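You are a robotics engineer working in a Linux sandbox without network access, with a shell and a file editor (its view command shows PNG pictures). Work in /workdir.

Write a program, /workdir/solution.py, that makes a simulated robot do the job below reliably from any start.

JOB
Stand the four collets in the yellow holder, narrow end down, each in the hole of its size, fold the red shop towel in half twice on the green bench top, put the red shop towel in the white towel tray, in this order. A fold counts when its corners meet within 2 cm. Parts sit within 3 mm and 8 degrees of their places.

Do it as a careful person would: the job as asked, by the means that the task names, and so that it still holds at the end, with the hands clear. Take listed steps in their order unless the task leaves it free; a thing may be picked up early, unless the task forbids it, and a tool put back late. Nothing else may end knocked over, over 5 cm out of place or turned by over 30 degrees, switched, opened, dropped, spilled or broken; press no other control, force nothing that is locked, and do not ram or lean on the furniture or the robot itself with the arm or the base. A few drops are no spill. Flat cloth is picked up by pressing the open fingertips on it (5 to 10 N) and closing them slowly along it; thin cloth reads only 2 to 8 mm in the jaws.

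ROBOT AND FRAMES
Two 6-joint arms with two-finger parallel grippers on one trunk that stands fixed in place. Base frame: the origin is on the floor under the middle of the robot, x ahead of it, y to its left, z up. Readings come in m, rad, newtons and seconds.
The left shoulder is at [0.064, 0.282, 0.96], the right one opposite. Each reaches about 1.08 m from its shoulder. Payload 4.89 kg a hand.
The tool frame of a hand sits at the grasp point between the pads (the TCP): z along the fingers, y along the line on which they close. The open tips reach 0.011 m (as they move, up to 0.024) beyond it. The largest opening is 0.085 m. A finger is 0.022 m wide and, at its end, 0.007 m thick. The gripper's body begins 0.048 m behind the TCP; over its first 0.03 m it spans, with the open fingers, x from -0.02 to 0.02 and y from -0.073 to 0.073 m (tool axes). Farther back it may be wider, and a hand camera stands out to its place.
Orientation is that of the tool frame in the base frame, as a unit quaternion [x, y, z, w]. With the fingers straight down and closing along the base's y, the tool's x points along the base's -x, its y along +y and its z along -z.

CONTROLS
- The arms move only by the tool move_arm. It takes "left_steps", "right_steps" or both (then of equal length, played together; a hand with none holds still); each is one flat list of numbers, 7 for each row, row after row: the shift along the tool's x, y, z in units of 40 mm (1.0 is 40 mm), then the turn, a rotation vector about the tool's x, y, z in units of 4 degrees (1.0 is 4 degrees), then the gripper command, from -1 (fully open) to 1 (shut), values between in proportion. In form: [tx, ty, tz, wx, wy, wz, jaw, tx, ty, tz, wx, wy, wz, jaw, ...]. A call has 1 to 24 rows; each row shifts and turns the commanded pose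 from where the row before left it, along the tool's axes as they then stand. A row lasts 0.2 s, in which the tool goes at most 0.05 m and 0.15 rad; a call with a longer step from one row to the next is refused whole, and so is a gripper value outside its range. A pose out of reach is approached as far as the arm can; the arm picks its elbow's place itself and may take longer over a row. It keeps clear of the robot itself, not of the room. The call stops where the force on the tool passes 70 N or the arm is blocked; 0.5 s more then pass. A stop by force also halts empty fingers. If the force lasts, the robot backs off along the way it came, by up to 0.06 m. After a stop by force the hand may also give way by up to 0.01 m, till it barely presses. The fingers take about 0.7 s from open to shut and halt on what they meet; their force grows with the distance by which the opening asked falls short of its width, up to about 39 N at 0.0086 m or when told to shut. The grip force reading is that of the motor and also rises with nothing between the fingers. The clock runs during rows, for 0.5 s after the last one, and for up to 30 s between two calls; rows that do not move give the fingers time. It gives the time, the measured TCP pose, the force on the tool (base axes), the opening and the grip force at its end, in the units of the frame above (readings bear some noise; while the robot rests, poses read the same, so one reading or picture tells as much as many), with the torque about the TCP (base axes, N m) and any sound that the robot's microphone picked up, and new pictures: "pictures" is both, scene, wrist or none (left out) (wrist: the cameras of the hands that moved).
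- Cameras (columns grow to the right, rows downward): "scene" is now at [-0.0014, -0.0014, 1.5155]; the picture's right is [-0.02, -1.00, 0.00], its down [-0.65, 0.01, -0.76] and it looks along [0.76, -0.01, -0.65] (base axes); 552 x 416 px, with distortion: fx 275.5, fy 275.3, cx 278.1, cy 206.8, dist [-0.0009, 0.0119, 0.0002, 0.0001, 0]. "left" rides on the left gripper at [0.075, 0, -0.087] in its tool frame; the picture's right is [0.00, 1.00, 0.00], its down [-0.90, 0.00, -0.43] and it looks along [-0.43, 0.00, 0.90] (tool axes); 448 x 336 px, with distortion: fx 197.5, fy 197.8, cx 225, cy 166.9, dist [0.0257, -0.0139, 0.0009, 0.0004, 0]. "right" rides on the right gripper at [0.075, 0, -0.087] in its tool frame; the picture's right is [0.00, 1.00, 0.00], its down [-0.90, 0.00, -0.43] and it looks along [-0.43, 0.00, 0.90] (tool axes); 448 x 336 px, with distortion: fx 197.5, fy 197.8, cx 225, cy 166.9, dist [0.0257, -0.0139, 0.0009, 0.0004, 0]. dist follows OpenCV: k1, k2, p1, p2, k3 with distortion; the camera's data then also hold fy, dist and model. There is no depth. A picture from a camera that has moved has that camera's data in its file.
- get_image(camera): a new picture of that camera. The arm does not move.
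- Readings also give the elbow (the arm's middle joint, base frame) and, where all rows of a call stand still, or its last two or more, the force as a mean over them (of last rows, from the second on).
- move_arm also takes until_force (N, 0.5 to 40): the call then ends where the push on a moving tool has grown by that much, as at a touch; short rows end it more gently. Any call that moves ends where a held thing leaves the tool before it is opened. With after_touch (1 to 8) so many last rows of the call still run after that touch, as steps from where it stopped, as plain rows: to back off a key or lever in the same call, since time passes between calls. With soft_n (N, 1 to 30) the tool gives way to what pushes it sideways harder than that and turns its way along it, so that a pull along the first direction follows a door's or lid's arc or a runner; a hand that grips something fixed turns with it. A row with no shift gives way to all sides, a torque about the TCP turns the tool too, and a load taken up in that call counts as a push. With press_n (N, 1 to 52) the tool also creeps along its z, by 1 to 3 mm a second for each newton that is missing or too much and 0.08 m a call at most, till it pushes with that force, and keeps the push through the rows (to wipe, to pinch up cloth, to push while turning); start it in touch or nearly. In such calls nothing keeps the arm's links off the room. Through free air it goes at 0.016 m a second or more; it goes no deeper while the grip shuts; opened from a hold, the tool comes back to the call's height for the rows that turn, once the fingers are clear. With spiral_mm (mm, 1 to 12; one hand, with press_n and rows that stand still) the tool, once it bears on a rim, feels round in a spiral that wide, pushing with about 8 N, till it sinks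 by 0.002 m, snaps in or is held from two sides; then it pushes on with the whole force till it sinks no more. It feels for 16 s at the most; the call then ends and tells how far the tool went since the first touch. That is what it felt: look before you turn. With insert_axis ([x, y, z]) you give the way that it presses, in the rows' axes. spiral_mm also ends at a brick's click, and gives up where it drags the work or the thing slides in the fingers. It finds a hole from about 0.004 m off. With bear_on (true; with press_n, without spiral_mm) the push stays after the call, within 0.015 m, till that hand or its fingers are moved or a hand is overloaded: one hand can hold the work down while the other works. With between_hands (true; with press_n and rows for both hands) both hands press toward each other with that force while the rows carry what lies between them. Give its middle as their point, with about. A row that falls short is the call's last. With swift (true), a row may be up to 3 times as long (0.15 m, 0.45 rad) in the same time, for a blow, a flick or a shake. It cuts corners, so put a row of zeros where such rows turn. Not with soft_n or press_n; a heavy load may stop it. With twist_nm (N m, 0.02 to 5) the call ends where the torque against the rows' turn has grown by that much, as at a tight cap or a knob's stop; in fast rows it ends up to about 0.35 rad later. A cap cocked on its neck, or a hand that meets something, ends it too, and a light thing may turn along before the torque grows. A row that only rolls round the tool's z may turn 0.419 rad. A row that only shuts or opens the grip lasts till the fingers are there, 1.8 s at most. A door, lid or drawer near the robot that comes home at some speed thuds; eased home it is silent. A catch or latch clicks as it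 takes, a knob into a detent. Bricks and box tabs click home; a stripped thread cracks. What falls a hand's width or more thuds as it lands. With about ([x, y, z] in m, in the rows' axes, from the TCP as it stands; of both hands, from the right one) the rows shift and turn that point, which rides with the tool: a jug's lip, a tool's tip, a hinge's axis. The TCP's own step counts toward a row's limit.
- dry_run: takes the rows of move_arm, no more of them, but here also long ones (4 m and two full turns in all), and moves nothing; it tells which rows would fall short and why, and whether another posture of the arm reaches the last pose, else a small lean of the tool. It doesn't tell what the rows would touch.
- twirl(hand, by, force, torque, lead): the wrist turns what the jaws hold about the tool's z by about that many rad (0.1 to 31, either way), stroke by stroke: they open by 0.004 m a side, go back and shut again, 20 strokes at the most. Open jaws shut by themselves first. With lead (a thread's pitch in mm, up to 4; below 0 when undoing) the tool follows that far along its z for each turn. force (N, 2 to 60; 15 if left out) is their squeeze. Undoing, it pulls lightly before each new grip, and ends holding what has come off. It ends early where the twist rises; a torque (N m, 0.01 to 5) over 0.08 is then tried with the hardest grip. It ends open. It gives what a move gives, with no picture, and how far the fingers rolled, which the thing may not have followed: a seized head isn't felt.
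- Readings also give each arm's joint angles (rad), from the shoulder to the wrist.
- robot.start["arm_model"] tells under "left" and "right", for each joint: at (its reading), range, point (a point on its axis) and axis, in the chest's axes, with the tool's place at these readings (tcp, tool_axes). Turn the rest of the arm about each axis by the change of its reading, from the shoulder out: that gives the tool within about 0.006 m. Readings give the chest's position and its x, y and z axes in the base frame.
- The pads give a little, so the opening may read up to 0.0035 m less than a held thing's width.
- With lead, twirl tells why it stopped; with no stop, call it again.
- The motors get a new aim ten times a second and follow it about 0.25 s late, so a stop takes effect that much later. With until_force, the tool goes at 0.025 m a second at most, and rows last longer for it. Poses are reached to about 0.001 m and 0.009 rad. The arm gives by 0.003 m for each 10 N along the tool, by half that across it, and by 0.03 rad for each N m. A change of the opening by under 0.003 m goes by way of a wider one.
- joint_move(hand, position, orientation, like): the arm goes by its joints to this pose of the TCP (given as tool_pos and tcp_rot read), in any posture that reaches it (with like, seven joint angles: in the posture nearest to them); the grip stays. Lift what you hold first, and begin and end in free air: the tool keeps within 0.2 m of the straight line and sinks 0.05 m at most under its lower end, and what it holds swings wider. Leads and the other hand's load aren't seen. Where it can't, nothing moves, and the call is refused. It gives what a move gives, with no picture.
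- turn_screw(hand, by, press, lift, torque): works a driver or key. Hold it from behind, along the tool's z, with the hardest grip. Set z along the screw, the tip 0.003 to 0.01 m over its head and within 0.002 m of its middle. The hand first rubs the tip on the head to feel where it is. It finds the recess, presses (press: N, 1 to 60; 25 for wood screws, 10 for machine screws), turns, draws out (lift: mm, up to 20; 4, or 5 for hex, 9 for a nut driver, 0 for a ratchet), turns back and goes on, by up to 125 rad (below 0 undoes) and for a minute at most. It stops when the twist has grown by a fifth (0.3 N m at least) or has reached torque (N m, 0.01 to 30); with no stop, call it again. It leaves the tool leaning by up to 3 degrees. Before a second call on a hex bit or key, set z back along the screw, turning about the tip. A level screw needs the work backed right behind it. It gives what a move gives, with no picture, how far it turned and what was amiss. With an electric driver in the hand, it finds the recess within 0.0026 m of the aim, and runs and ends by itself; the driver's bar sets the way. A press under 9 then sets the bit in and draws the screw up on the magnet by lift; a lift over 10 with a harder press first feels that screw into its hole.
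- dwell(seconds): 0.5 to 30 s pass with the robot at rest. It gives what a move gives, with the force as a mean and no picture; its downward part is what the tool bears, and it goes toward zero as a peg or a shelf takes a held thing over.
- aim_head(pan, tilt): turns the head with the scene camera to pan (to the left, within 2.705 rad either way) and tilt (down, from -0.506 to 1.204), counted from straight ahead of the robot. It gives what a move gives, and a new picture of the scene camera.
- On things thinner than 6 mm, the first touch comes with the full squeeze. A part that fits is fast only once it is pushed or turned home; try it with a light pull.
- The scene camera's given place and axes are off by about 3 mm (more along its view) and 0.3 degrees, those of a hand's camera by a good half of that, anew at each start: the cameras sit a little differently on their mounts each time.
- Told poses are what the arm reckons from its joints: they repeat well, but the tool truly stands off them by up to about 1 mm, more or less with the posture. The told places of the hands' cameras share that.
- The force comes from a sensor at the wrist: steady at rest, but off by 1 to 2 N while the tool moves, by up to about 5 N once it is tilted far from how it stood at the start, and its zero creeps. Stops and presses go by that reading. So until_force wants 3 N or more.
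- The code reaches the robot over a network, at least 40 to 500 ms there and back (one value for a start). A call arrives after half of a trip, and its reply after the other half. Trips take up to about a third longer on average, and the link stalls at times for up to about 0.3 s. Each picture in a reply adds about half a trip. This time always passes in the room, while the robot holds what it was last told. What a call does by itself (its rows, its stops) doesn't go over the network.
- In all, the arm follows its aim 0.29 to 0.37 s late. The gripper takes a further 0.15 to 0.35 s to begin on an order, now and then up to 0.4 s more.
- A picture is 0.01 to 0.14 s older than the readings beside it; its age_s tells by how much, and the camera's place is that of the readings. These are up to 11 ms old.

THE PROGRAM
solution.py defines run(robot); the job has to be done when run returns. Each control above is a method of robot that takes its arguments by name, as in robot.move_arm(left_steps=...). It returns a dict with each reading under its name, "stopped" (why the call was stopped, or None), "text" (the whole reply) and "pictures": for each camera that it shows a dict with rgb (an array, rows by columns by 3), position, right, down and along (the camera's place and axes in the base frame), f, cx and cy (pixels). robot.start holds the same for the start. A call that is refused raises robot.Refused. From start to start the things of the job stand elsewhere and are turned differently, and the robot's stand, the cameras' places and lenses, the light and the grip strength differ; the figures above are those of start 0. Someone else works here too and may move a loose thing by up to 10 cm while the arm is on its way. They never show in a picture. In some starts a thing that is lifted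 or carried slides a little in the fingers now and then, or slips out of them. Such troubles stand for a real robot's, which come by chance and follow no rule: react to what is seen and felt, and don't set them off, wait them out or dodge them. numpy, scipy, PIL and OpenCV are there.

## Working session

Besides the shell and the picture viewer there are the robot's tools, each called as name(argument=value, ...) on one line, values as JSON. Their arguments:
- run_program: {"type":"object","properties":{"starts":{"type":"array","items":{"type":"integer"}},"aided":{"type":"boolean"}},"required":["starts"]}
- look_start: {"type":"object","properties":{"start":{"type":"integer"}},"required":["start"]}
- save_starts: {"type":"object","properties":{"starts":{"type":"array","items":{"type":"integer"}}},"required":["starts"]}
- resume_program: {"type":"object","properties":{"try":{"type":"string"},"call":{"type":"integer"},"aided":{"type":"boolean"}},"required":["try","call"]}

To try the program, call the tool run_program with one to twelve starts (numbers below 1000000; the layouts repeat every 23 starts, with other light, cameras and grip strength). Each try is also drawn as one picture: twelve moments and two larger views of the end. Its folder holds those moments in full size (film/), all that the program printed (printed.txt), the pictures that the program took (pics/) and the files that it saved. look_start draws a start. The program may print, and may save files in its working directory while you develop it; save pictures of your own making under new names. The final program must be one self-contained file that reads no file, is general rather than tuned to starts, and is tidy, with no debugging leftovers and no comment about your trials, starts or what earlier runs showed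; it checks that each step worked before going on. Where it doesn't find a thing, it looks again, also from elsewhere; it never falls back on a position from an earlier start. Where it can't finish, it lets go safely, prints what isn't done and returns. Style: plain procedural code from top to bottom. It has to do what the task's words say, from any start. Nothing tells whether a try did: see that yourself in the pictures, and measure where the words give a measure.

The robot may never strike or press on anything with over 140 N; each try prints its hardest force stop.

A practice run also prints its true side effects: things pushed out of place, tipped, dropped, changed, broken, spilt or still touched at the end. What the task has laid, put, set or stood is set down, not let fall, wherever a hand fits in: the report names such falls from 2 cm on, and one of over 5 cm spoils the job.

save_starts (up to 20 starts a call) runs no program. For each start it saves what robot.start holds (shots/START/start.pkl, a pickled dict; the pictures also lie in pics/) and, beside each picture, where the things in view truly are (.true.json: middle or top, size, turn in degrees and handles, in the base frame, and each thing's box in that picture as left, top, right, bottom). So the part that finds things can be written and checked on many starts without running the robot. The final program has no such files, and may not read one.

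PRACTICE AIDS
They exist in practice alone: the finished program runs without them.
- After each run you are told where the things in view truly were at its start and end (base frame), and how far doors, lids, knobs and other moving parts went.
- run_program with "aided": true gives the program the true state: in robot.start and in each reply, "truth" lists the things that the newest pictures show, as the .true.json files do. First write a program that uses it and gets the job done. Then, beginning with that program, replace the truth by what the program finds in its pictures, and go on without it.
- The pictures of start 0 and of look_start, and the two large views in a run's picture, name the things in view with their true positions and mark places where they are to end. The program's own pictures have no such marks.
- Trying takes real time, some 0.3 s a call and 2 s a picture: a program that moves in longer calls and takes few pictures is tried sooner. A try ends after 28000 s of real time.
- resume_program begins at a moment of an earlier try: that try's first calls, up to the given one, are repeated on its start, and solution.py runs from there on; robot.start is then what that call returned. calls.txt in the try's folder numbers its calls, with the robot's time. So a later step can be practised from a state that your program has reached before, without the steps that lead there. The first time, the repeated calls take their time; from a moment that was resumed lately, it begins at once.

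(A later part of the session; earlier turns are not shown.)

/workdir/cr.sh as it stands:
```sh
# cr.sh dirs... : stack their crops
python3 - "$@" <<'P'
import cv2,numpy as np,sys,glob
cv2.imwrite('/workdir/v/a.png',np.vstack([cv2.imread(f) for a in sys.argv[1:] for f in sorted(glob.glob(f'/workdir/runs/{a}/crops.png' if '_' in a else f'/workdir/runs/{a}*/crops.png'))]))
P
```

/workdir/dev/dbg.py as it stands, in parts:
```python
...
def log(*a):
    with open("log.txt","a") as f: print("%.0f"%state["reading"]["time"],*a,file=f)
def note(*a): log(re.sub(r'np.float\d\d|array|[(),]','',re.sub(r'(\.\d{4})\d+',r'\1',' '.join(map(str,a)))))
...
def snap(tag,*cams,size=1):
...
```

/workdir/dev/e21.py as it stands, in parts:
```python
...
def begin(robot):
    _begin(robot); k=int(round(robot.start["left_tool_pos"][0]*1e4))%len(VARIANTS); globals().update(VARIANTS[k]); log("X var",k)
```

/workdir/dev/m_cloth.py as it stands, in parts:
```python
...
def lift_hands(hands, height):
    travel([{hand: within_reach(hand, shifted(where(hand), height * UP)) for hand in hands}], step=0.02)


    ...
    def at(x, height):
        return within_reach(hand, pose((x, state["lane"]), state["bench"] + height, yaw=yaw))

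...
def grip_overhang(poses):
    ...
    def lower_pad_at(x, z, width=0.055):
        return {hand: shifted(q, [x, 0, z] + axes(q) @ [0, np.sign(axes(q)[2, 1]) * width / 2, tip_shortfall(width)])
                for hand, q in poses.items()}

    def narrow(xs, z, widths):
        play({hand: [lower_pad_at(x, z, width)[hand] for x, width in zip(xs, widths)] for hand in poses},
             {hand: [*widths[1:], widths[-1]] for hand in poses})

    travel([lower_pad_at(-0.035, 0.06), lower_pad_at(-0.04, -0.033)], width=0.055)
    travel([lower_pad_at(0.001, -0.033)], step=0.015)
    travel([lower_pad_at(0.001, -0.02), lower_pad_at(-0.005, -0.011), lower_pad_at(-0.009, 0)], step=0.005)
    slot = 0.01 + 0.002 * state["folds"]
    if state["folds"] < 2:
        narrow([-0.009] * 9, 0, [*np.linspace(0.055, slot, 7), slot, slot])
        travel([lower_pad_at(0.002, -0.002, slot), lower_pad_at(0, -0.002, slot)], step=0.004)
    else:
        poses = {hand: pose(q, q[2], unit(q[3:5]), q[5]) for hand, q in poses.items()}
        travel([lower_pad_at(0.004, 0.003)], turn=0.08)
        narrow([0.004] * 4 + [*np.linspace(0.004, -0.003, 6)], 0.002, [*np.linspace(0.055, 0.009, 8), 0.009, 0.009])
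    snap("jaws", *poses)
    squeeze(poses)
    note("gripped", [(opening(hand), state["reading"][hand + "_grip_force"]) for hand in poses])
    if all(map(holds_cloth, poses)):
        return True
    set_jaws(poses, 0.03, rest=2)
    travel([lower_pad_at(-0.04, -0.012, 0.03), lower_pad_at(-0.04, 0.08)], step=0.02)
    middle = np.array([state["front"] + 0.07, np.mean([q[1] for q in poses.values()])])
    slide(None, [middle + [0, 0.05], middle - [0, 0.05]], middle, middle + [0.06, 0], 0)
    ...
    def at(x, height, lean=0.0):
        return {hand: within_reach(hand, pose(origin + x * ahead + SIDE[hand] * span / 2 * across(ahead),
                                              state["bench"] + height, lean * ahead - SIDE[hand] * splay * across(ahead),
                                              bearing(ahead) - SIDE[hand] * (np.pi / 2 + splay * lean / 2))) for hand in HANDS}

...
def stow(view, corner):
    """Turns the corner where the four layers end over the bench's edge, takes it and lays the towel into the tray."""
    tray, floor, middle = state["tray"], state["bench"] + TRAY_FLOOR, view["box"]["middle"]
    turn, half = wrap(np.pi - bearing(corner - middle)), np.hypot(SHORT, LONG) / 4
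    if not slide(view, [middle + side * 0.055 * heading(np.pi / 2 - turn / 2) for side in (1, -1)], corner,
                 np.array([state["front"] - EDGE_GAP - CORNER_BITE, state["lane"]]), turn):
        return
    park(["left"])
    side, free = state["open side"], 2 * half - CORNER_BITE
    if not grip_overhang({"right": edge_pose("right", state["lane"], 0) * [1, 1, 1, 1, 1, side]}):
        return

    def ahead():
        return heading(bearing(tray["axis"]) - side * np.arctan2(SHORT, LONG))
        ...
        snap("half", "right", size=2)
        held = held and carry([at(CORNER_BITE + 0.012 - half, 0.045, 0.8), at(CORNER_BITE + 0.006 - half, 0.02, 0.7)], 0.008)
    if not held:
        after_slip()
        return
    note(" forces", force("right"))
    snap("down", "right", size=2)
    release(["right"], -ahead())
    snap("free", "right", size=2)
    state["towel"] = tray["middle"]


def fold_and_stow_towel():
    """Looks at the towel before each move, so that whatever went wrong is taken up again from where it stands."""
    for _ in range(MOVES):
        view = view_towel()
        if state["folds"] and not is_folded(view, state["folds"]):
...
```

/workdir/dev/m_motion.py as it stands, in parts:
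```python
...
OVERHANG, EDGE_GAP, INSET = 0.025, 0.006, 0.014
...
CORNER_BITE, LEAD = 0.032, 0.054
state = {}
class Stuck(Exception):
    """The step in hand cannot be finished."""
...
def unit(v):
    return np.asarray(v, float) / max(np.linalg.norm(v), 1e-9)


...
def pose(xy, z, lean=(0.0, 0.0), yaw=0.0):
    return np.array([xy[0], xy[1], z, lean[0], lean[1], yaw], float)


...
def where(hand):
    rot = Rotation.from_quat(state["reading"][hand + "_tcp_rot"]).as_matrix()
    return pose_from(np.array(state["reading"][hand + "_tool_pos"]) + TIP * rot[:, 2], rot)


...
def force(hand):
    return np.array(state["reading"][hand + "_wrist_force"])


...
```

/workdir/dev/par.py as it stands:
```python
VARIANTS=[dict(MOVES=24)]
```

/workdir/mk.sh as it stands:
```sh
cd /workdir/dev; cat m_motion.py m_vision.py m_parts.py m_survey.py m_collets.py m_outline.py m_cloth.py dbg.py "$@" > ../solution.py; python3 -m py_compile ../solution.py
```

View /workdir/v/a.png

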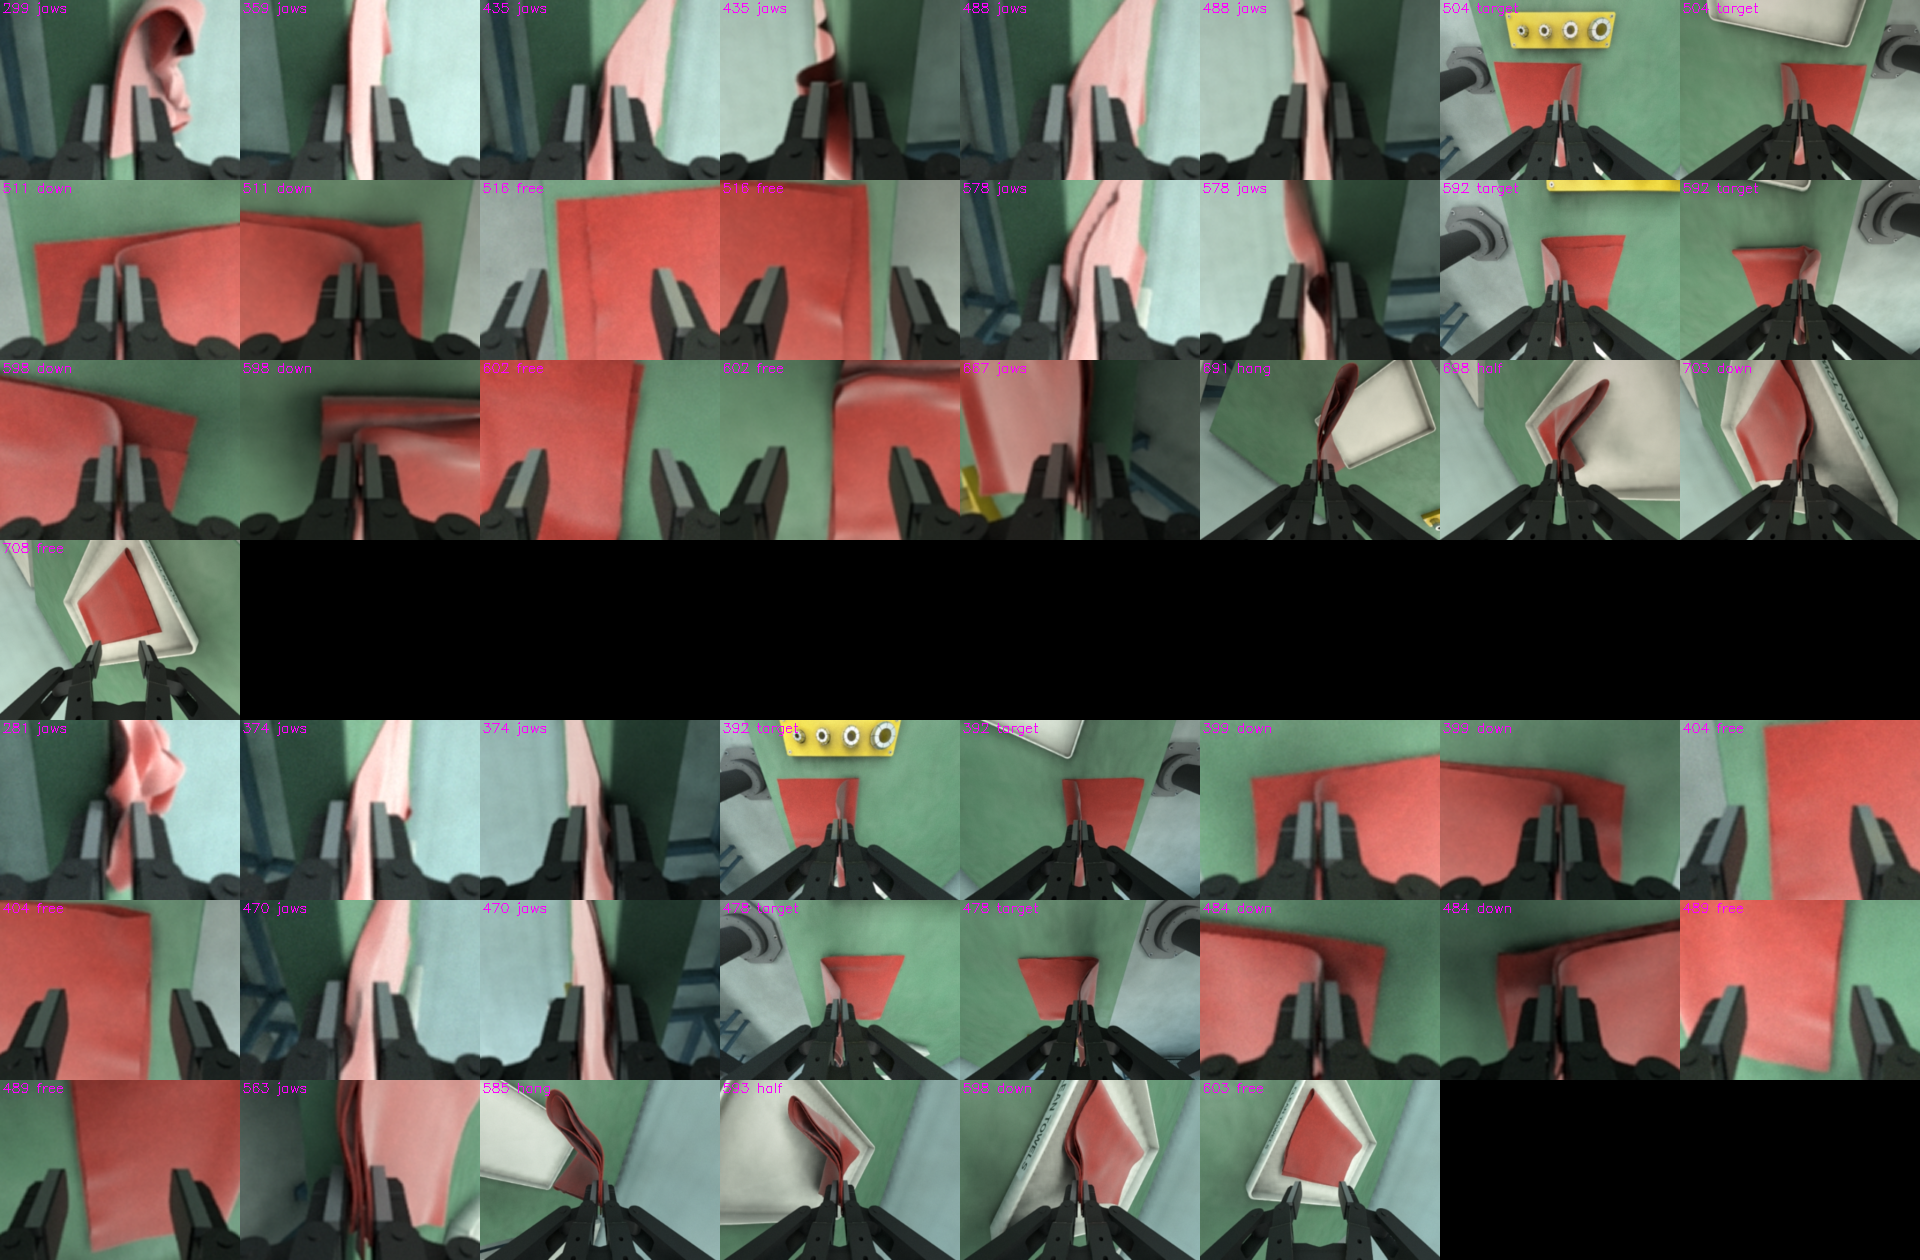

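View /workdir/v/b.png

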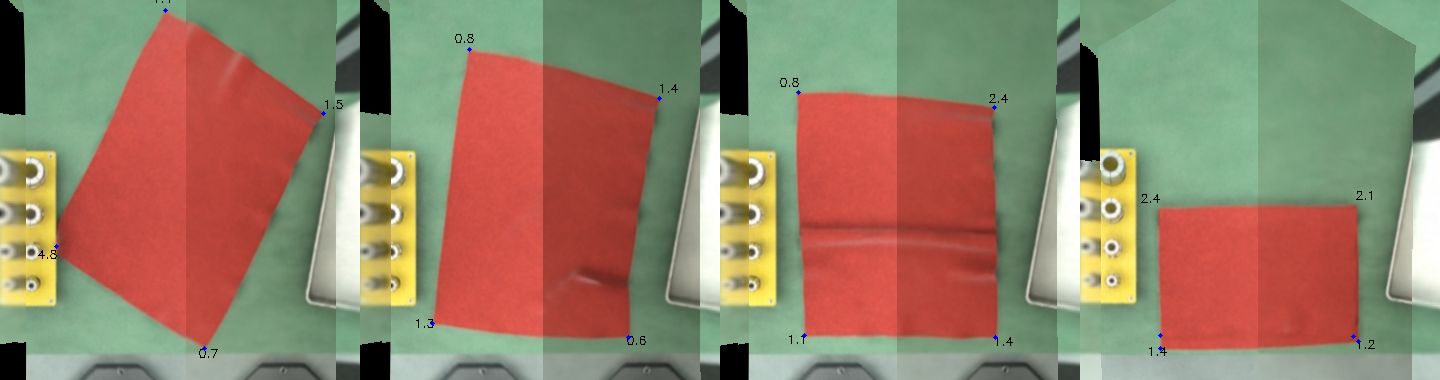

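```bash
cd /workdir && tail -22 runs/045_start43/log.txt | cut -c1-200; echo; for d in runs/04[345]_*; do echo -n "$(basename $d) "; grep " T jaws" $d/log.txt | tail -1 | cut -c12-; done; python3 - <<'E'
import re,glob
for d in sorted(glob.glob('/workdir/runs/04[345]_*')):
    out=[]
    for l in open(d+'/log.txt'):
        m=re.search(r'VIEW.* d ([\d ]+)$',l.strip())
        if m: D=list(map(int,m.group(1).split()))
        if 'folded? 1' in l:
            n=[float(x) for x in re.findall(r'-?\d*\.\d*',l)]; out.append(f"({D[0]},{D[1]}):{n[0]*1000:.0f},{n[1]*1000:.0f}")
    print(d[-11:],*out)
E
```

```text
506 slide [[ 0.029  0.     0.    -0.117  0.    -0.8  ] [-0.058  0.     0.     0.117 -0.    -0.8  ]] [0.0047 0.0051]
510 VIEW 11 call 274 area 0.26 [212. 150.] 728,-96,2 735,-103,3 736,-100,6 730,-96,1 d 2 4 10 9 10 9
510  folded? 2 [0.011 0.004] 0.9693 0.0220
524 slide [[ 0.042 -0.     0.    -0.114  0.    -0.776] [-0.043 -0.     0.     0.114  0.    -0.776]] [0.0079 0.0064]
528 VIEW 12 call 285 area 0.26 [211. 153.] 653,-46,2 653,-55,4 653,-49,6 655,-47,1 d 2 6 9 6 5 9
528  folded? 2 [0.01  0.007] 0.9604 0.0228
541 slide [[-0.024 -0.001  0.    -0.094  0.    -0.636] [-0.093 -0.001  0.     0.094  0.    -0.636]] [0.0081 0.0062]
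563    T jaws 571,25,23 568,18,30 570,25,30 594,24,8 d 27 7 10 33 7 35
565 gripped [0.0048 31.2]
580 follow [-0.007  0.01 ] 0.0 4881.0
585    T hang 1014,-307,309 1014,-314,317 1014,-307,315 1026,-308,287 d 25 7 11 30 6 33
593    T half 866,-333,139 864,-340,146 864,-333,145 881,-330,119 d 25 7 10 31 6 33
598  forces [2.3 0.1 2.3]
598    T down 796,-348,49 795,-356,56 795,-349,55 812,-346,30 d 25 7 11 30 6 33
603    T free 779,-357,20 778,-362,24 779,-353,25 791,-352,5 d 20 9 6 23 6 25
618 VIEW 13 call 325 area 0.27 [215. 153.] 779,-357,20 778,-362,24 779,-353,25 791,-352,5 d 20 9 6 23 6 25
618  folded? 2 [0.014 0.006] 0.9656 0.0257
627  bore tiny 0.5471 [ 0. -0.  0.] 0.0
627  bore small 0.5139 [-0.001  0.     0.   ] 0.0
627  bore medium 0.5294 [-0.    -0.001  0.   ] 0.0
627  bore large 0.5530 [-0.    -0.001  0.   ] 0.0
627 DONE

043_start23 aws 828,-110,1 828,-128,1 793,-110,7 813,-113,1 d 15 40 18 21 36 21
043_start24 ws 575,-7,8 580,-12,4 586,-3,3 579,-13,10 d 7 11 8 14 13 6
043_start25 ws 571,-61,7 574,-66,4 581,-54,3 576,-74,8 d 14 14 7 21 13 9
043_start26 ws 577,62,6 582,63,4 589,69,4 590,59,12 d 15 9 5 13 14 12
043_start27 ws 577,-29,8 581,-13,3 576,-28,4 570,-11,7 d 19 16 17 18 4 12
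043_start28 ws 572,3,7 578,-1,6 582,4,4 574,1,13 d 7 7 7 12 10 8
043_start29 ws 571,6,6 576,4,4 589,16,2 576,-7,7 d 14 18 6 27 21 11
043_start30 ws 569,-9,8 574,-12,6 577,-8,5 572,-11,14 d 7 5 6 11 9 8
043_start31 ws 573,-99,9 575,-104,6 581,-96,3 575,-102,10 d 4 10 6 11 10 4
043_start32 ws 573,2,8 578,1,6 585,6,3 592,-1,14 d 20 9 5 15 14 16
043_start33 ws 569,-54,8 572,-53,6 577,-52,3 573,-55,9 d 4 6 4 8 10 4
043_start34 ws 571,-4,9 572,-6,6 576,-3,4 574,-6,11 d 4 5 4 8 7 5
044_start23 ws 579,-96,25 578,-98,24 579,-97,20 581,-96,27 d 3 4 2 7 5 5
044_start25 ws 578,-63,25 580,-68,21 582,-66,17 579,-66,26 d 3 5 7 9 9 5
044_start27 ws 577,-15,26 579,-16,18 580,-19,19 576,-11,23 d 5 3 8 10 9 8
044_start29 ws 585,3,30 583,3,29 585,4,24 584,0,33 d 4 5 2 10 6 5
044_start32 ws 583,-2,34 587,1,27 586,-1,27 588,-4,37 d 6 2 9 11 8 11
044_start35 ws 576,-9,24 585,-3,17 579,-7,19 592,-10,25 d 16 7 13 15 6 13
044_start36 ws 577,-64,26 579,-60,18 579,-63,19 577,-61,23 d 4 3 9 5 7 5
044_start37 ws 579,-44,24 582,-43,19 581,-47,19 578,-46,27 d 4 4 6 9 6 9
045_start38 ws 573,77,24 576,87,19 589,99,11 582,80,17 d 12 19 12 21 30 9
045_start39 ws 580,-27,19 575,-35,24 577,-27,25 581,-31,18 d 4 8 11 9 7 9
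045_start40 ws 581,-99,18 576,-103,24 578,-96,25 579,-97,18 d 3 7 9 7 8 9
045_start41 ws 579,48,20 576,42,23 577,49,25 580,45,19 d 3 7 7 8 5 6
045_start42 ws 572,43,26 568,37,31 570,43,31 575,39,22 d 6 6 9 11 5 12
045_start43 ws 571,25,23 568,18,30 570,25,30 594,24,8 d 27 7 10 33 7 35
045_start44 ws 576,5,28 578,2,21 578,6,22 574,-4,24 d 10 4 8 11 6 8
045_start45 ws 573,2,24 571,-6,28 571,2,30 575,-4,21 d 7 8 9 12 6 8
043_start23 (66,71):3,-11 (69,72):3,-10 (69,70):1,-8
043_start24 (2,9):4,9 (2,10):5,9 (2,10):7,10
043_start25 (2,14):5,9 (3,14):6,8 (3,13):6,8
043_start26 (3,9):0,7 (3,9):2,6 (4,9):5,7
043_start27 (6,11):5,10 (7,12):10,8 (6,12):7,9
043_start28 (5,6):3,8 (4,6):4,7 (4,5):5,7
043_start29 (4,18):4,11 (5,17):5,8 (5,17):5,8
043_start30 (3,5):4,7 (2,5):6,7 (3,4):8,7
043_start31 (1,11):1,8 (2,11):2,6 (2,11):5,7
043_start32 (3,8):6,9 (2,8):4,8 (3,8):8,7
043_start33 (6,4):1,1 (6,5):3,3 (6,4):2,3
043_start34 (5,4):4,7 (6,5):4,10 (5,4):6,8
044_start23 (9,3):5,8 (9,3):6,8 (8,3):6,8
044_start25 (4,4):3,8 (4,4):5,6 (4,4):6,6
044_start27 (11,3):5,8 (7,3):5,8 (7,4):3,9
044_start29 (5,4):4,9 (5,4):5,8 (5,4):4,8
044_start32 (5,2):5,10 (5,2):6,8 (5,2):6,8
044_start35 (4,10):4,8 (4,9):6,8 (4,10):2,10
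044_start36 (6,3):4,8 (7,2):4,7 (6,3):2,6
044_start37 (7,5):4,7 (7,4):7,7 (7,5):6,6
045_start38 (12,19):6,14 (11,20):8,12 (11,21):8,11
045_start39 (4,4):-0,8 (4,4):2,5 (4,4):3,3
045_start40 (8,5):6,7 (9,5):6,8 (7,5):4,6
045_start41 (4,3):6,7 (4,2):5,4 (4,3):3,5
045_start42 (4,5):3,8 (4,5):5,7 (3,5):4,7
045_start43 (2,4):3,7 (2,4):4,8 (2,4):4,7
045_start44 (9,3):6,8 (9,3):4,8 (9,4):4,9 (2,5):5,7 (2,4):5,6 (2,5):5,6
045_start45 (6,3):4,7 (6,2):3,7 (6,2):4,6
```

```bash
cd /workdir && cat ex.sh L.sh; ls dev; cat dev/e20.py; grep -n "VIEW\|pinch\| T " runs/045_start43/log.txt | head -12 | cut -c1-170
```

```text
# ex.sh exp.py 'python lines'
echo "$2" > /workdir/dev/par.py; sh /workdir/mk.sh par.py $1
d=${1:-$(ls -d /workdir/runs/* | tail -1)}; echo $d; sed 's/np.float64//g;s/array//g;s/ top 0.*open [0-9.]*//;s/\b0\././g;s/, /,/g' $d/log.txt | awk '{k=$0; sub(/^[0-9]+ /,"",k); if(!(k in seen)) print; seen[k]=1}' | cut -c1-${2:-200}
base0.py
dbg.py
dv.py
e1.py
e10.py
e11.py
e12.py
e13.py
e14.py
e15.py
e16.py
e17.py
e18.py
e19.py
e2.py
e20.py
e21.py
e3.py
e4.py
e5.py
e6.py
e7.py
e8.py
e9.py
ferr.py
fitc.py
ik.py
ik2.py
ik3.py
lay.py
m_cloth.py
m_collets.py
m_motion.py
m_outline.py
m_parts.py
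m_run.py
m_survey.py
m_vision.py
mock.py
mont.py
old_cloth.py
old_cloth2.py
old_cloth3.py
ovs.py
par.py
show.py
stack.py
t1.py
t2.py
t3.py
t4.py
t5.py
def run(robot):
    begin(robot,SAVED)
    def st(t): note(t,opening(hand),state["reading"]["right_grip_force"],round(state["reading"]["time"],1),force(hand)[2],[l for l in state["reading"]["text"].split("\n") if not re.match(r"(left|right|time|chest|head|truth)",l)][:2])
    q=pose(state["tray"]["middle"],state["bench"]-tip_shortfall(0.05),yaw=1.2); hand="right"
    go(hand,shifted(q,0.04*UP),width=0.05,rest=1); go(hand, shifted(q, -0.008 * UP), step=0.0035, until_force=4); here=where(hand)
    widths = [0.05] * 4 + list(np.linspace(0.05, 0.008, 11)[1:]) + [0.008] * 3 + [0] * 4
    play({hand: [here] * len(widths)}, {hand: widths}, press_n=7); st("a")
    set_jaws([hand],0,rest=3); st("b")
    for w,r in ((0.004,0),(0.004,2),(0.004,2),(0.001,2),(0.001,2),(0.007,2),(0.007,2)):
        set_jaws([hand],w,rest=r); st("c %.3f"%w)
        set_jaws([hand],0,rest=r); st("d")
        dwell(1); st("e")
38:170 VIEW 01 call 95 area 0.30 [246. 199.] 865,-17,1 968,-67,36 996,22,1 806,141,1 d 169 100 120 224 137 266
40:195 VIEW 02 call 106 area 0.46 [288. 287.] 865,-17,1 966,-67,36 932,199,1 667,132,1 d 248 270 118 273 226 361
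41:216 pinch left [ 0.903  0.168  0.738  0.    -0.    -0.83 ] 0.7393 0.0016 28.7
43:228 VIEW 03 call 120 area 0.48 [297. 283.] 865,-17,1 967,-67,36 945,197,1 682,149,1 d 247 267 119 267 228 359
45:248 VIEW 04 call 130 area 0.47 [318. 274.] 865,-17,1 966,-67,36 907,216,1 661,126,1 d 249 291 118 262 237 363
47:281    T jaws 823,-23,1 935,-56,35 838,216,1 608,125,1 d 261 291 122 247 239 375
49:319 VIEW 05 call 158 area 0.93 [416. 287.] 786,-202,1 613,26,1 969,224,3 1081,28,19 d 374 407 286 226 464 468
51:342 VIEW 06 call 169 area 0.94 [411. 297.] 644,-128,1 640,164,1 996,189,3 1032,-79,18 d 391 357 292 271 474 462
53:374    T jaws 583,-123,4 582,165,6 988,151,3 975,-115,18 d 392 406 288 267 489 483
57:392    T target 800,-120,186 799,163,188 642,164,1 642,-124,1 d 243 244 283 288 374 377
61:399    T down 666,-123,35 665,162,37 642,164,1 642,-125,1 d 42 43 285 289 290 290
62:404    T free 643,-125,3 639,165,3 642,165,1 642,-125,1 d 2 4 290 290 290 290
```

```bash
cd /workdir && cat > dev/e22.py <<'E'
_travel=travel
def travel(st,**k):
    r=_travel(st,**k)
    if state.get("watch"): snap("s","right",size=1)
    return r
_go=grip_overhang
def grip_overhang(p):
    state["watch"]=WATCH; r=_go(p); state["watch"]=0
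    if WATCH: raise Stuck("x")
    return r
def run(robot):
    begin(robot,SAVED)
    try:
        fold_and_stow_towel()
    except Stuck as e: note("STUCK",e)
E
sh ex.sh e22.py 'SAVED="/workdir/runs/045_start43/state_12.pkl"; WATCH=1; MOVES=3'; sed -n 280,290p runs/045_start43/calls.txt | cut -c1-100
```

```text
280 519.7 s move_arm
281 524.1 s move_arm
282 525.5 s move_arm
283 527.8 s move_arm
284 527.9 s get_image
285 528.1 s get_image
286 530.8 s move_arm
287 530.9 s get_image
288 531.2 s get_image
289 532.8 s move_arm
290 534.9 s move_arm
```

resume_program(try="045_start43", call=285, aided=true)

```text
start 43: the program ran to its end; ended at 568 s after 25 calls; force stops 0; side effects: shop towel is still touched; picture: runs/046_start43/film.png
truly, at the start (base frame, m): large collet middle [0.794, 0.436, 0.763], turned 134.0 degrees; medium collet middle [0.756, 0.316, 0.76], turned 79.0 degrees; small collet middle [0.894, 0.323, 0.757], turned -140.0 degrees; tiny collet middle [0.693, 0.493, 0.756], turned -129.0 degrees; red shop towel middle [0.88, 0.026, 0.756], its own corners [[0.865, -0.017, 0.741], [0.968, -0.067, 0.776], [0.996, 0.022, 0.741], [0.806, 0.141, 0.741]], 31% lying open; green bench top top [0.97, -0.05, 0.74], turned -90.0 degrees; white towel tray top [0.909, -0.337, 0.744], turned -113.0 degrees
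truly, at the end (base frame, m): large collet middle [0.875, 0.249, 0.769], turned 89.0 degrees; medium collet middle [0.82, 0.25, 0.766], turned 64.0 degrees; small collet middle [0.767, 0.25, 0.763], turned -124.0 degrees; tiny collet middle [0.722, 0.25, 0.762], turned 168.0 degrees; red shop towel middle [0.682, 0.022, 0.745], its own corners [[0.573, 0.028, 0.767], [0.568, 0.021, 0.772], [0.57, 0.028, 0.772], [0.595, 0.027, 0.753]], 27% lying open; green bench top top [0.97, -0.05, 0.74], turned -90.0 degrees
```

```bash
cd /workdir && sh L.sh; sh cr.sh $(basename $(ls -d runs/* | tail -1))
```

```text
/workdir/runs/046_start43
529 VIEW 01 call 3 area .26 [212. 151.] 653,-46,2 653,-55,4 653,-49,6 655,-47,1 d 2 6 9 6 5 9
529  folded? 2 [.011 .004] .9668 .0227
543 slide [[-.024 -.001  .    -.095 -.    -.641] [-.093 -.001  .     .095  .    -.641]] [.0082 .0060]
556    T s 580,26,-13 572,20,-9 575,26,-4 596,26,-22 d 18 8 11 28 10 28
561    T s 577,27,15 573,20,22 576,26,22 585,26,3 d 14 7 11 21 7 23
563    T s 580,26,22 576,20,29 579,26,28 600,26,10 d 23 7 10 28 6 31
566    T jaws 572,28,23 569,21,30 571,28,30 595,27,9 d 27 7 10 32 7 34
568    T s 573,28,27 568,21,32 570,28,32 595,27,13 d 26 7 10 31 6 34
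568 gripped [.0044 43.4]
568 STUCK x
```

View /workdir/v/a.png

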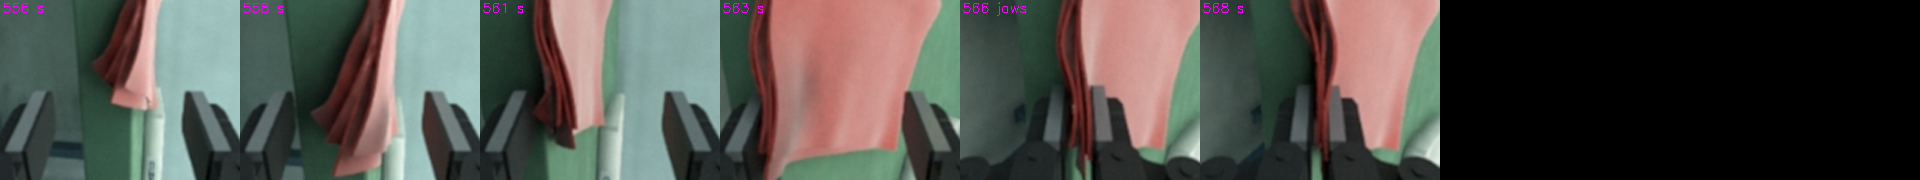

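```bash
cd /workdir && python3 - <<'E'
p='dev/m_cloth.py'; s=open(p).read()
a=s.index('    travel([lower_pad_at(-0.035, 0.06)'); b=s.index('    snap("jaws", *poses)')
s=s[:a]+'''    depth, slot = 0.033 + 0.006 * state["folds"], 0.01 + 0.002 * state["folds"]
    travel([lower_pad_at(-0.035, 0.06), lower_pad_at(-0.01 - depth, -depth)], width=0.055)
    travel([lower_pad_at(0.001, -depth)], step=0.015)
    travel([lower_pad_at(0.001, -0.02), lower_pad_at(-0.005, -0.011), lower_pad_at(-0.009, 0)], step=0.005)
    if state["folds"] < 2:
        narrow([-0.009] * 9, 0, [*np.linspace(0.055, slot, 7), slot, slot])
        travel([lower_pad_at(0.002, -0.002, slot), lower_pad_at(0, -0.002, slot)], step=0.004)
    else:
        poses = {hand: pose(q, q[2], unit(q[3:5]), q[5]) for hand, q in poses.items()}
        travel([lower_pad_at(-0.009, ZS)], turn=0.08)
        narrow([-0.009] * 4 + [*np.linspace(-0.009, -0.012, 6)], ZS, [*np.linspace(0.055, 0.009, 8), 0.009, 0.009])
'''+s[b:]
s=s.replace('''np.array([state["front"] - EDGE_GAP - CORNER_BITE, state["lane"]]), turn)''','''np.array([state["front"] - EDGE_GAP - 0.012 - BITE, state["lane"]]), turn)''')
s=s.replace("lower_pad_at(-0.035, 0.06), lower","lower_pad_at(-0.005 - depth, 0.06), lower")
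open(p,'w').write(s)
E
sed -i 's/    if WATCH: raise Stuck("x")//' dev/e22.py
sh ex.sh e22.py 'SAVED="/workdir/runs/045_start43/state_12.pkl"; WATCH=1; MOVES=2; BITE=0.026; ZS=0.003'
```

```text
(no output)
```

resume_program(try="045_start43", call=285, aided=true)

```text
start 43: the program ran to its end; ended at 623 s after 48 calls; force stops 0; side effects: none; picture: runs/047_start43/film.png
truly, at the start (base frame, m): large collet middle [0.794, 0.436, 0.763], turned 134.0 degrees; medium collet middle [0.756, 0.316, 0.76], turned 79.0 degrees; small collet middle [0.894, 0.323, 0.757], turned -140.0 degrees; tiny collet middle [0.693, 0.493, 0.756], turned -129.0 degrees; red shop towel middle [0.88, 0.026, 0.756], its own corners [[0.865, -0.017, 0.741], [0.968, -0.067, 0.776], [0.996, 0.022, 0.741], [0.806, 0.141, 0.741]], 31% lying open; green bench top top [0.97, -0.05, 0.74], turned -90.0 degrees; white towel tray top [0.909, -0.337, 0.744], turned -113.0 degrees
truly, at the end (base frame, m): large collet middle [0.875, 0.249, 0.769], turned 89.0 degrees; medium collet middle [0.82, 0.25, 0.766], turned 64.0 degrees; small collet middle [0.767, 0.25, 0.763], turned -124.0 degrees; tiny collet middle [0.722, 0.25, 0.762], turned 168.0 degrees; red shop towel middle [0.907, -0.338, 0.748], its own corners [[0.793, -0.363, 0.76], [0.791, -0.368, 0.764], [0.794, -0.359, 0.766], [0.8, -0.357, 0.745]], 27% lying open; green bench top top [0.97, -0.05, 0.74], turned -90.0 degrees; white towel tray top [0.909, -0.337, 0.744], turned -113.0 degrees; white towel tray middle [0.909, -0.337, 0.755], turned -113.0 degrees
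```

```bash
cd /workdir && sh L.sh; sh cr.sh $(basename $(ls -d runs/* | tail -1))
```

```text
/workdir/runs/047_start43
529 VIEW 01 call 3 area .26 [212. 151.] 653,-46,2 653,-55,4 653,-49,6 655,-47,1 d 2 6 9 6 5 9
529  folded? 2 [.011 .004] .9654 .0211
542 slide [[-.03  -.001  .    -.095  .    -.642] [-.099 -.001  .     .095  .    -.642]] [.0079 .0062]
556    T s 579,25,-21 570,18,-19 572,25,-13 598,26,-28 d 20 9 12 30 11 30
561    T s 570,25,6 564,19,11 568,25,13 590,26,3 d 20 7 10 24 7 28
564    T s 573,26,18 567,19,23 570,25,23 591,26,7 d 21 7 10 26 6 30
567    T jaws 569,26,20 564,19,27 567,26,28 589,26,8 d 23 8 11 30 8 32
569    T s 571,26,24 565,19,29 568,26,29 590,26,11 d 23 8 10 28 6 32
569 gripped [.0044 31.2]
584 follow [-.007  .008] .0 5048.0
589    T hang 1018,-307,302 1017,-313,310 1017,-306,308 1027,-306,282 d 22 7 10 28 6 31
597    T half 877,-340,132 875,-348,139 875,-340,138 891,-337,115 d 22 8 11 28 6 31
601  forces [ 2.4 -.2  2.4]
601    T down 808,-355,43 806,-363,50 806,-355,49 822,-352,26 d 22 8 11 28 6 31
606    T free 793,-363,20 791,-368,24 794,-359,26 800,-357,5 d 18 10 7 22 7 24
623 VIEW 02 call 48 area .27 [215. 151.] 793,-363,20 791,-368,24 794,-359,26 800,-357,5 d 18 10 7 22 7 24
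623  folded? 2 [.014 .005] .9713 .0273
```

```bash
cd /workdir && python3 - <<'E'
p='dev/m_cloth.py'; s=open(p).read()
s=s.replace("np.linspace(-0.009, -0.012, 6)","np.linspace(-0.009, -0.01, 6)").replace("EDGE_GAP - 0.012 - BITE","EDGE_GAP - 0.01 - BITE")
s=s.replace('''    snap("free", "right", size=2)
''','''    snap("free", "right", size=2)
    travel([at(PAT - half, 0.07, 0), at(PAT - half, 0.03, 0)], width=0.01, step=0.015)
    travel([at(PAT - half, -0.005, 0)], step=0.003, until_force=3)
    snap("pat", "right", size=2)
    note(where("right"), force("right"))
    lift_hands(["right"], 0.07)
    snap("free", "right", size=2)
''')
open(p,'w').write(s)
E
sh ex.sh e22.py 'SAVED="/workdir/runs/045_start43/state_12.pkl"; WATCH=1; MOVES=2; BITE=0.022; ZS=0.003; PAT=0.035'
```

```text
(no output)
```

resume_program(try="045_start43", call=285, aided=true)

```text
start 43: the program ran to its end; ended at 628 s after 52 calls; force stops 0; side effects: none; picture: runs/048_start43/film.png
truly, at the start (base frame, m): large collet middle [0.794, 0.436, 0.763], turned 134.0 degrees; medium collet middle [0.756, 0.316, 0.76], turned 79.0 degrees; small collet middle [0.894, 0.323, 0.757], turned -140.0 degrees; tiny collet middle [0.693, 0.493, 0.756], turned -129.0 degrees; red shop towel middle [0.88, 0.026, 0.756], its own corners [[0.865, -0.017, 0.741], [0.968, -0.067, 0.776], [0.996, 0.022, 0.741], [0.806, 0.141, 0.741]], 31% lying open; green bench top top [0.97, -0.05, 0.74], turned -90.0 degrees; white towel tray top [0.909, -0.337, 0.744], turned -113.0 degrees
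truly, at the end (base frame, m): large collet middle [0.875, 0.249, 0.769], turned 89.0 degrees; medium collet middle [0.82, 0.25, 0.766], turned 64.0 degrees; small collet middle [0.767, 0.25, 0.763], turned -124.0 degrees; tiny collet middle [0.722, 0.25, 0.762], turned 168.0 degrees; red shop towel middle [0.912, -0.336, 0.747], its own corners [[0.795, -0.361, 0.746], [0.795, -0.366, 0.748], [0.796, -0.358, 0.75], [0.796, -0.365, 0.745]], 27% lying open; green bench top top [0.97, -0.05, 0.74], turned -90.0 degrees; white towel tray top [0.909, -0.337, 0.744], turned -113.0 degrees; white towel tray middle [0.909, -0.337, 0.755], turned -113.0 degrees
```

```bash
cd /workdir && sh L.sh; sh cr.sh $(basename $(ls -d runs/* | tail -1))
```

```text
/workdir/runs/048_start43
529 VIEW 01 call 3 area .26 [212. 151.] 653,-46,2 653,-55,4 653,-49,6 655,-47,1 d 2 6 9 6 5 9
529  folded? 2 [.011 .004] .9656 .0211
542 slide [[-.024 -.001  .    -.095  .    -.642] [-.093 -.001  .     .095 -.    -.642]] [.0083 .0062]
556    T s 581,24,-13 572,18,-9 575,24,-4 596,24,-22 d 17 8 12 28 11 28
561    T s 578,25,15 574,18,21 577,24,22 586,24,3 d 14 7 10 21 7 22
564    T s 581,25,22 578,18,30 580,25,28 586,23,10 d 13 8 11 19 6 22
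567    T jaws 578,26,19 573,19,24 576,26,25 587,24,10 d 13 8 10 19 6 20
569    T s 578,26,21 573,19,26 575,26,25 588,24,13 d 13 7 10 18 5 20
569 gripped [.0044 30.8]
584 follow [-.007  .008] .0 4699.0
589    T hang 1022,-306,300 1022,-312,305 1022,-305,303 1027,-307,288 d 13 7 8 16 3 18
597    T half 880,-342,130 879,-349,133 879,-341,133 887,-342,119 d 13 8 8 16 3 18
601  forces [ 2.3 -.1  2.2]
601    T down 812,-355,41 811,-363,45 810,-355,45 819,-355,31 d 12 8 9 17 4 18
606    T free 797,-361,20 798,-366,21 798,-358,22 805,-359,5 d 17 8 5 18 4 19
612    T pat 795,-361,6 795,-366,7 796,-358,8 796,-365,5 d 4 8 5 8 4 2
612 [ .823 -.357  .75   .     .    -1.351] [.5 .6 2. ]
614    T free 795,-361,6 795,-366,8 796,-358,10 796,-365,5 d 4 8 5 9 5 3
628 VIEW 02 call 52 area .27 [215. 151.] 795,-361,6 795,-366,8 796,-358,10 796,-365,5 d 4 8 5 9 5 3
628  folded? 2 [.014 .005] .9663 .0215
```

View /workdir/v/a.png

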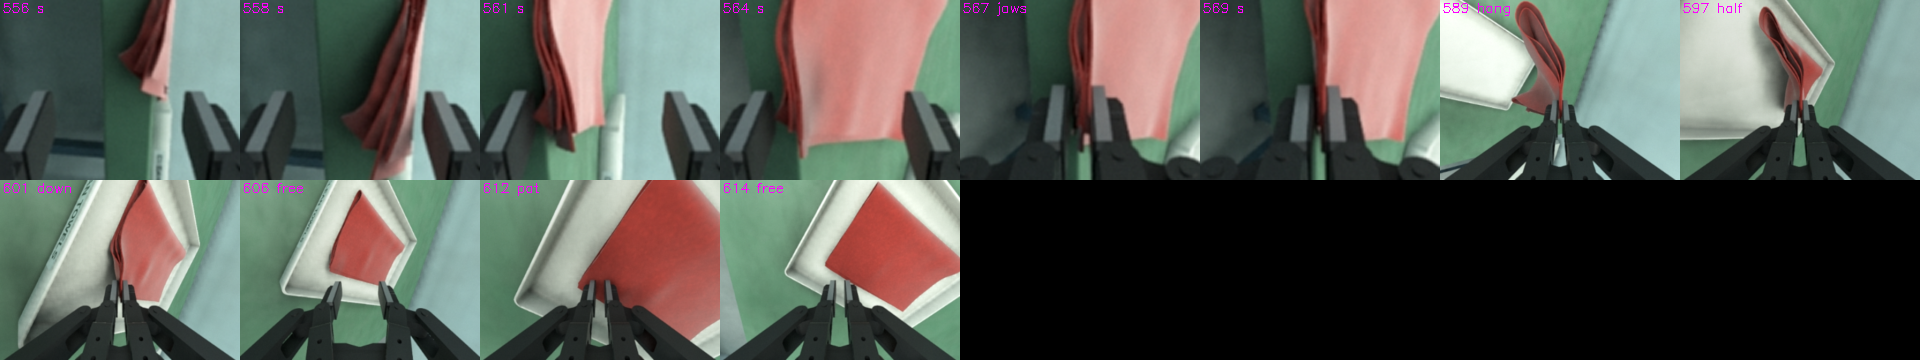

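```bash
cd /workdir && python3 - <<'E'
import cv2,numpy as np,re,glob
ims=[cv2.imread(f'/workdir/runs/045_start44/ov_{k:02d}.png') for k in range(7,15)]
cv2.imwrite('/workdir/v/b.png',cv2.resize(np.vstack([np.hstack(ims[:4]),np.hstack(ims[4:])]),None,fx=0.75,fy=0.75,interpolation=cv2.INTER_AREA))
for d in sorted(glob.glob('/workdir/runs/04[345]_*')):
    out=[]
    for l in open(d+'/log.txt'):
        m=re.search(r'VIEW.* d ([\d ]+)$',l.strip())
        if m: D=list(map(int,m.group(1).split()))
        if 'folded? 2' in l:
            n=[float(x) for x in re.findall(r'-?\d*\.\d*',l)]; out.append(f"({max(D)}):{n[0]*1000:.0f},{n[1]*1000:.0f},{n[2]*100:.0f}"+(f",{n[3]*100:.0f}" if '043' not in d else ''))
    print(d[-11:-8]+d[-2:],*out)
E
grep -A14 "VIEW 07" runs/045_start44/log.txt | cut -c1-170
```

```text
04323 (150):-6,-1,94 (149):-9,1,95 (150):-13,2,95
04324 (11):10,4,97 (11):10,6,96 (12):10,6,96 (14):14,4,96
04325 (20):12,5,96 (20):11,5,96 (20):10,5,97 (21):16,5,95
04326 (16):10,4,97 (16):10,2,97 (16):11,2,97 (20):15,3,96
04327 (20):11,8,95 (20):9,7,95 (20):13,6,96 (21):15,11,94
04328 (12):10,5,97 (12):11,2,97 (11):10,2,98 (11):14,4,96
04329 (26):9,6,96 (26):12,5,95 (26):14,6,96 (23):13,5,95
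04330 (10):10,4,97 (10):9,3,98 (9):10,3,97 (12):13,3,97
04331 (11):10,3,96 (11):10,2,97 (11):9,3,97 (11):11,2,96
04332 (15):12,5,97 (15):12,4,96 (15):11,3,97 (23):16,2,97
04333 (9):7,-0,97 (9):7,0,97 (9):7,1,97 (9):8,-1,97
04334 (8):10,2,97 (8):9,2,97 (7):9,3,97 (12):14,4,97
04423 (10):14,5,94,3 (9):13,5,95,3 (9):12,5,95,3 (10):16,8,90,5
04425 (10):10,6,98,2 (9):11,4,97,3 (9):13,4,97,3 (9):14,4,97,3
04427 (13):10,6,98,2 (13):11,4,97,3 (12):14,4,96,3 (6):15,6,97,2
04429 (8):12,1,97,3 (8):12,2,97,3 (8):14,3,96,4 (10):15,6,90,3
04432 (11):12,8,96,3 (10):15,4,95,3 (11):14,3,97,3 (13):15,4,95,2
04435 (15):16,4,94,3 (15):14,3,94,12 (15):16,1,95,4 (21):11,4,96,2
04436 (8):12,5,97,3 (8):14,3,96,5 (6):13,3,97,3 (11):14,4,98,3
04437 (9):13,6,97,2 (10):13,4,97,2 (9):13,4,97,2 (10):13,4,97,2
04538 (26):18,5,95,10 (26):19,7,93,14 (27):16,7,94,4 (27):21,5,96,2
04539 (13):14,5,96,2 (12):13,4,96,3 (11):12,5,97,3 (9):15,6,96,3
04540 (10):13,5,96,3 (10):11,4,96,3 (9):9,7,98,2 (11):14,6,96,3
04541 (9):12,5,98,3 (8):11,5,97,4 (7):13,4,97,4 (8):15,7,97,4
04542 (11):11,6,97,3 (10):12,2,97,3 (9):11,5,97,3 (7):13,8,97,3
04543 (11):11,3,97,2 (10):11,4,97,2 (9):10,7,96,2 (25):14,6,97,3
04544 (10):12,4,95,3 (9):12,1,95,34 (11):10,6,97,2 (11):11,4,97,2 (11):11,6,97,2 (12):14,5,97,2
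04545 (10):11,5,98,4 (10):12,5,97,3 (10):10,5,97,3 (10):15,5,96,2
385 VIEW 07 call 218 area 0.26 [213. 151.] 835,-101,3 840,-109,5 841,-108,6 835,-110,1 d 9 2 10 8 10 6
385  folded? 2 [0.012 0.004] 0.9528 0.0340
399 slide [[ 0.031  0.003  0.    -0.117  0.    -0.8  ] [-0.057  0.003  0.     0.117 -0.    -0.8  ]] [0.0049 0.0054]
402 VIEW 08 call 229 area 0.25 [213. 148.] 735,-116,3 734,-125,5 735,-125,6 730,-123,1 d 9 1 9 7 9 6
402  folded? 2 [0.012 0.001] 0.9497 0.3420
430 pinch left [ 0.735 -0.084  0.738  0.    -0.    -0.011] 0.7426 0.0068 3.7
432  lifted 0.002 20.3
456 VIEW 09 call 249 area 0.50 [384. 235.] 677,84,1 764,-108,1 1017,4,5 900,104,1 d 224 277 211 154 349 252
471 slide [[-0.105 -0.004  0.     0.     0.    -0.082]] [0.0022]
487    T jaws 571,78,5 672,-109,1 919,20,4 793,113,1 d 225 279 213 157 353 253
489 gripped [0.002 20.3]
517 VIEW 10 call 274 area 0.52 [421. 213.] 1012,-38,13 883,-9,1 653,37,1 740,-126,1 d 286 235 133 185 367 185
532 slide [[-0.08  -0.009  0.     0.     0.    -0.167]] [0.0025]
548    T jaws 940,-35,10 806,-12,1 574,30,5 667,-134,1 d 291 236 136 189 372 185
550 gripped [0.002 19.8]
```

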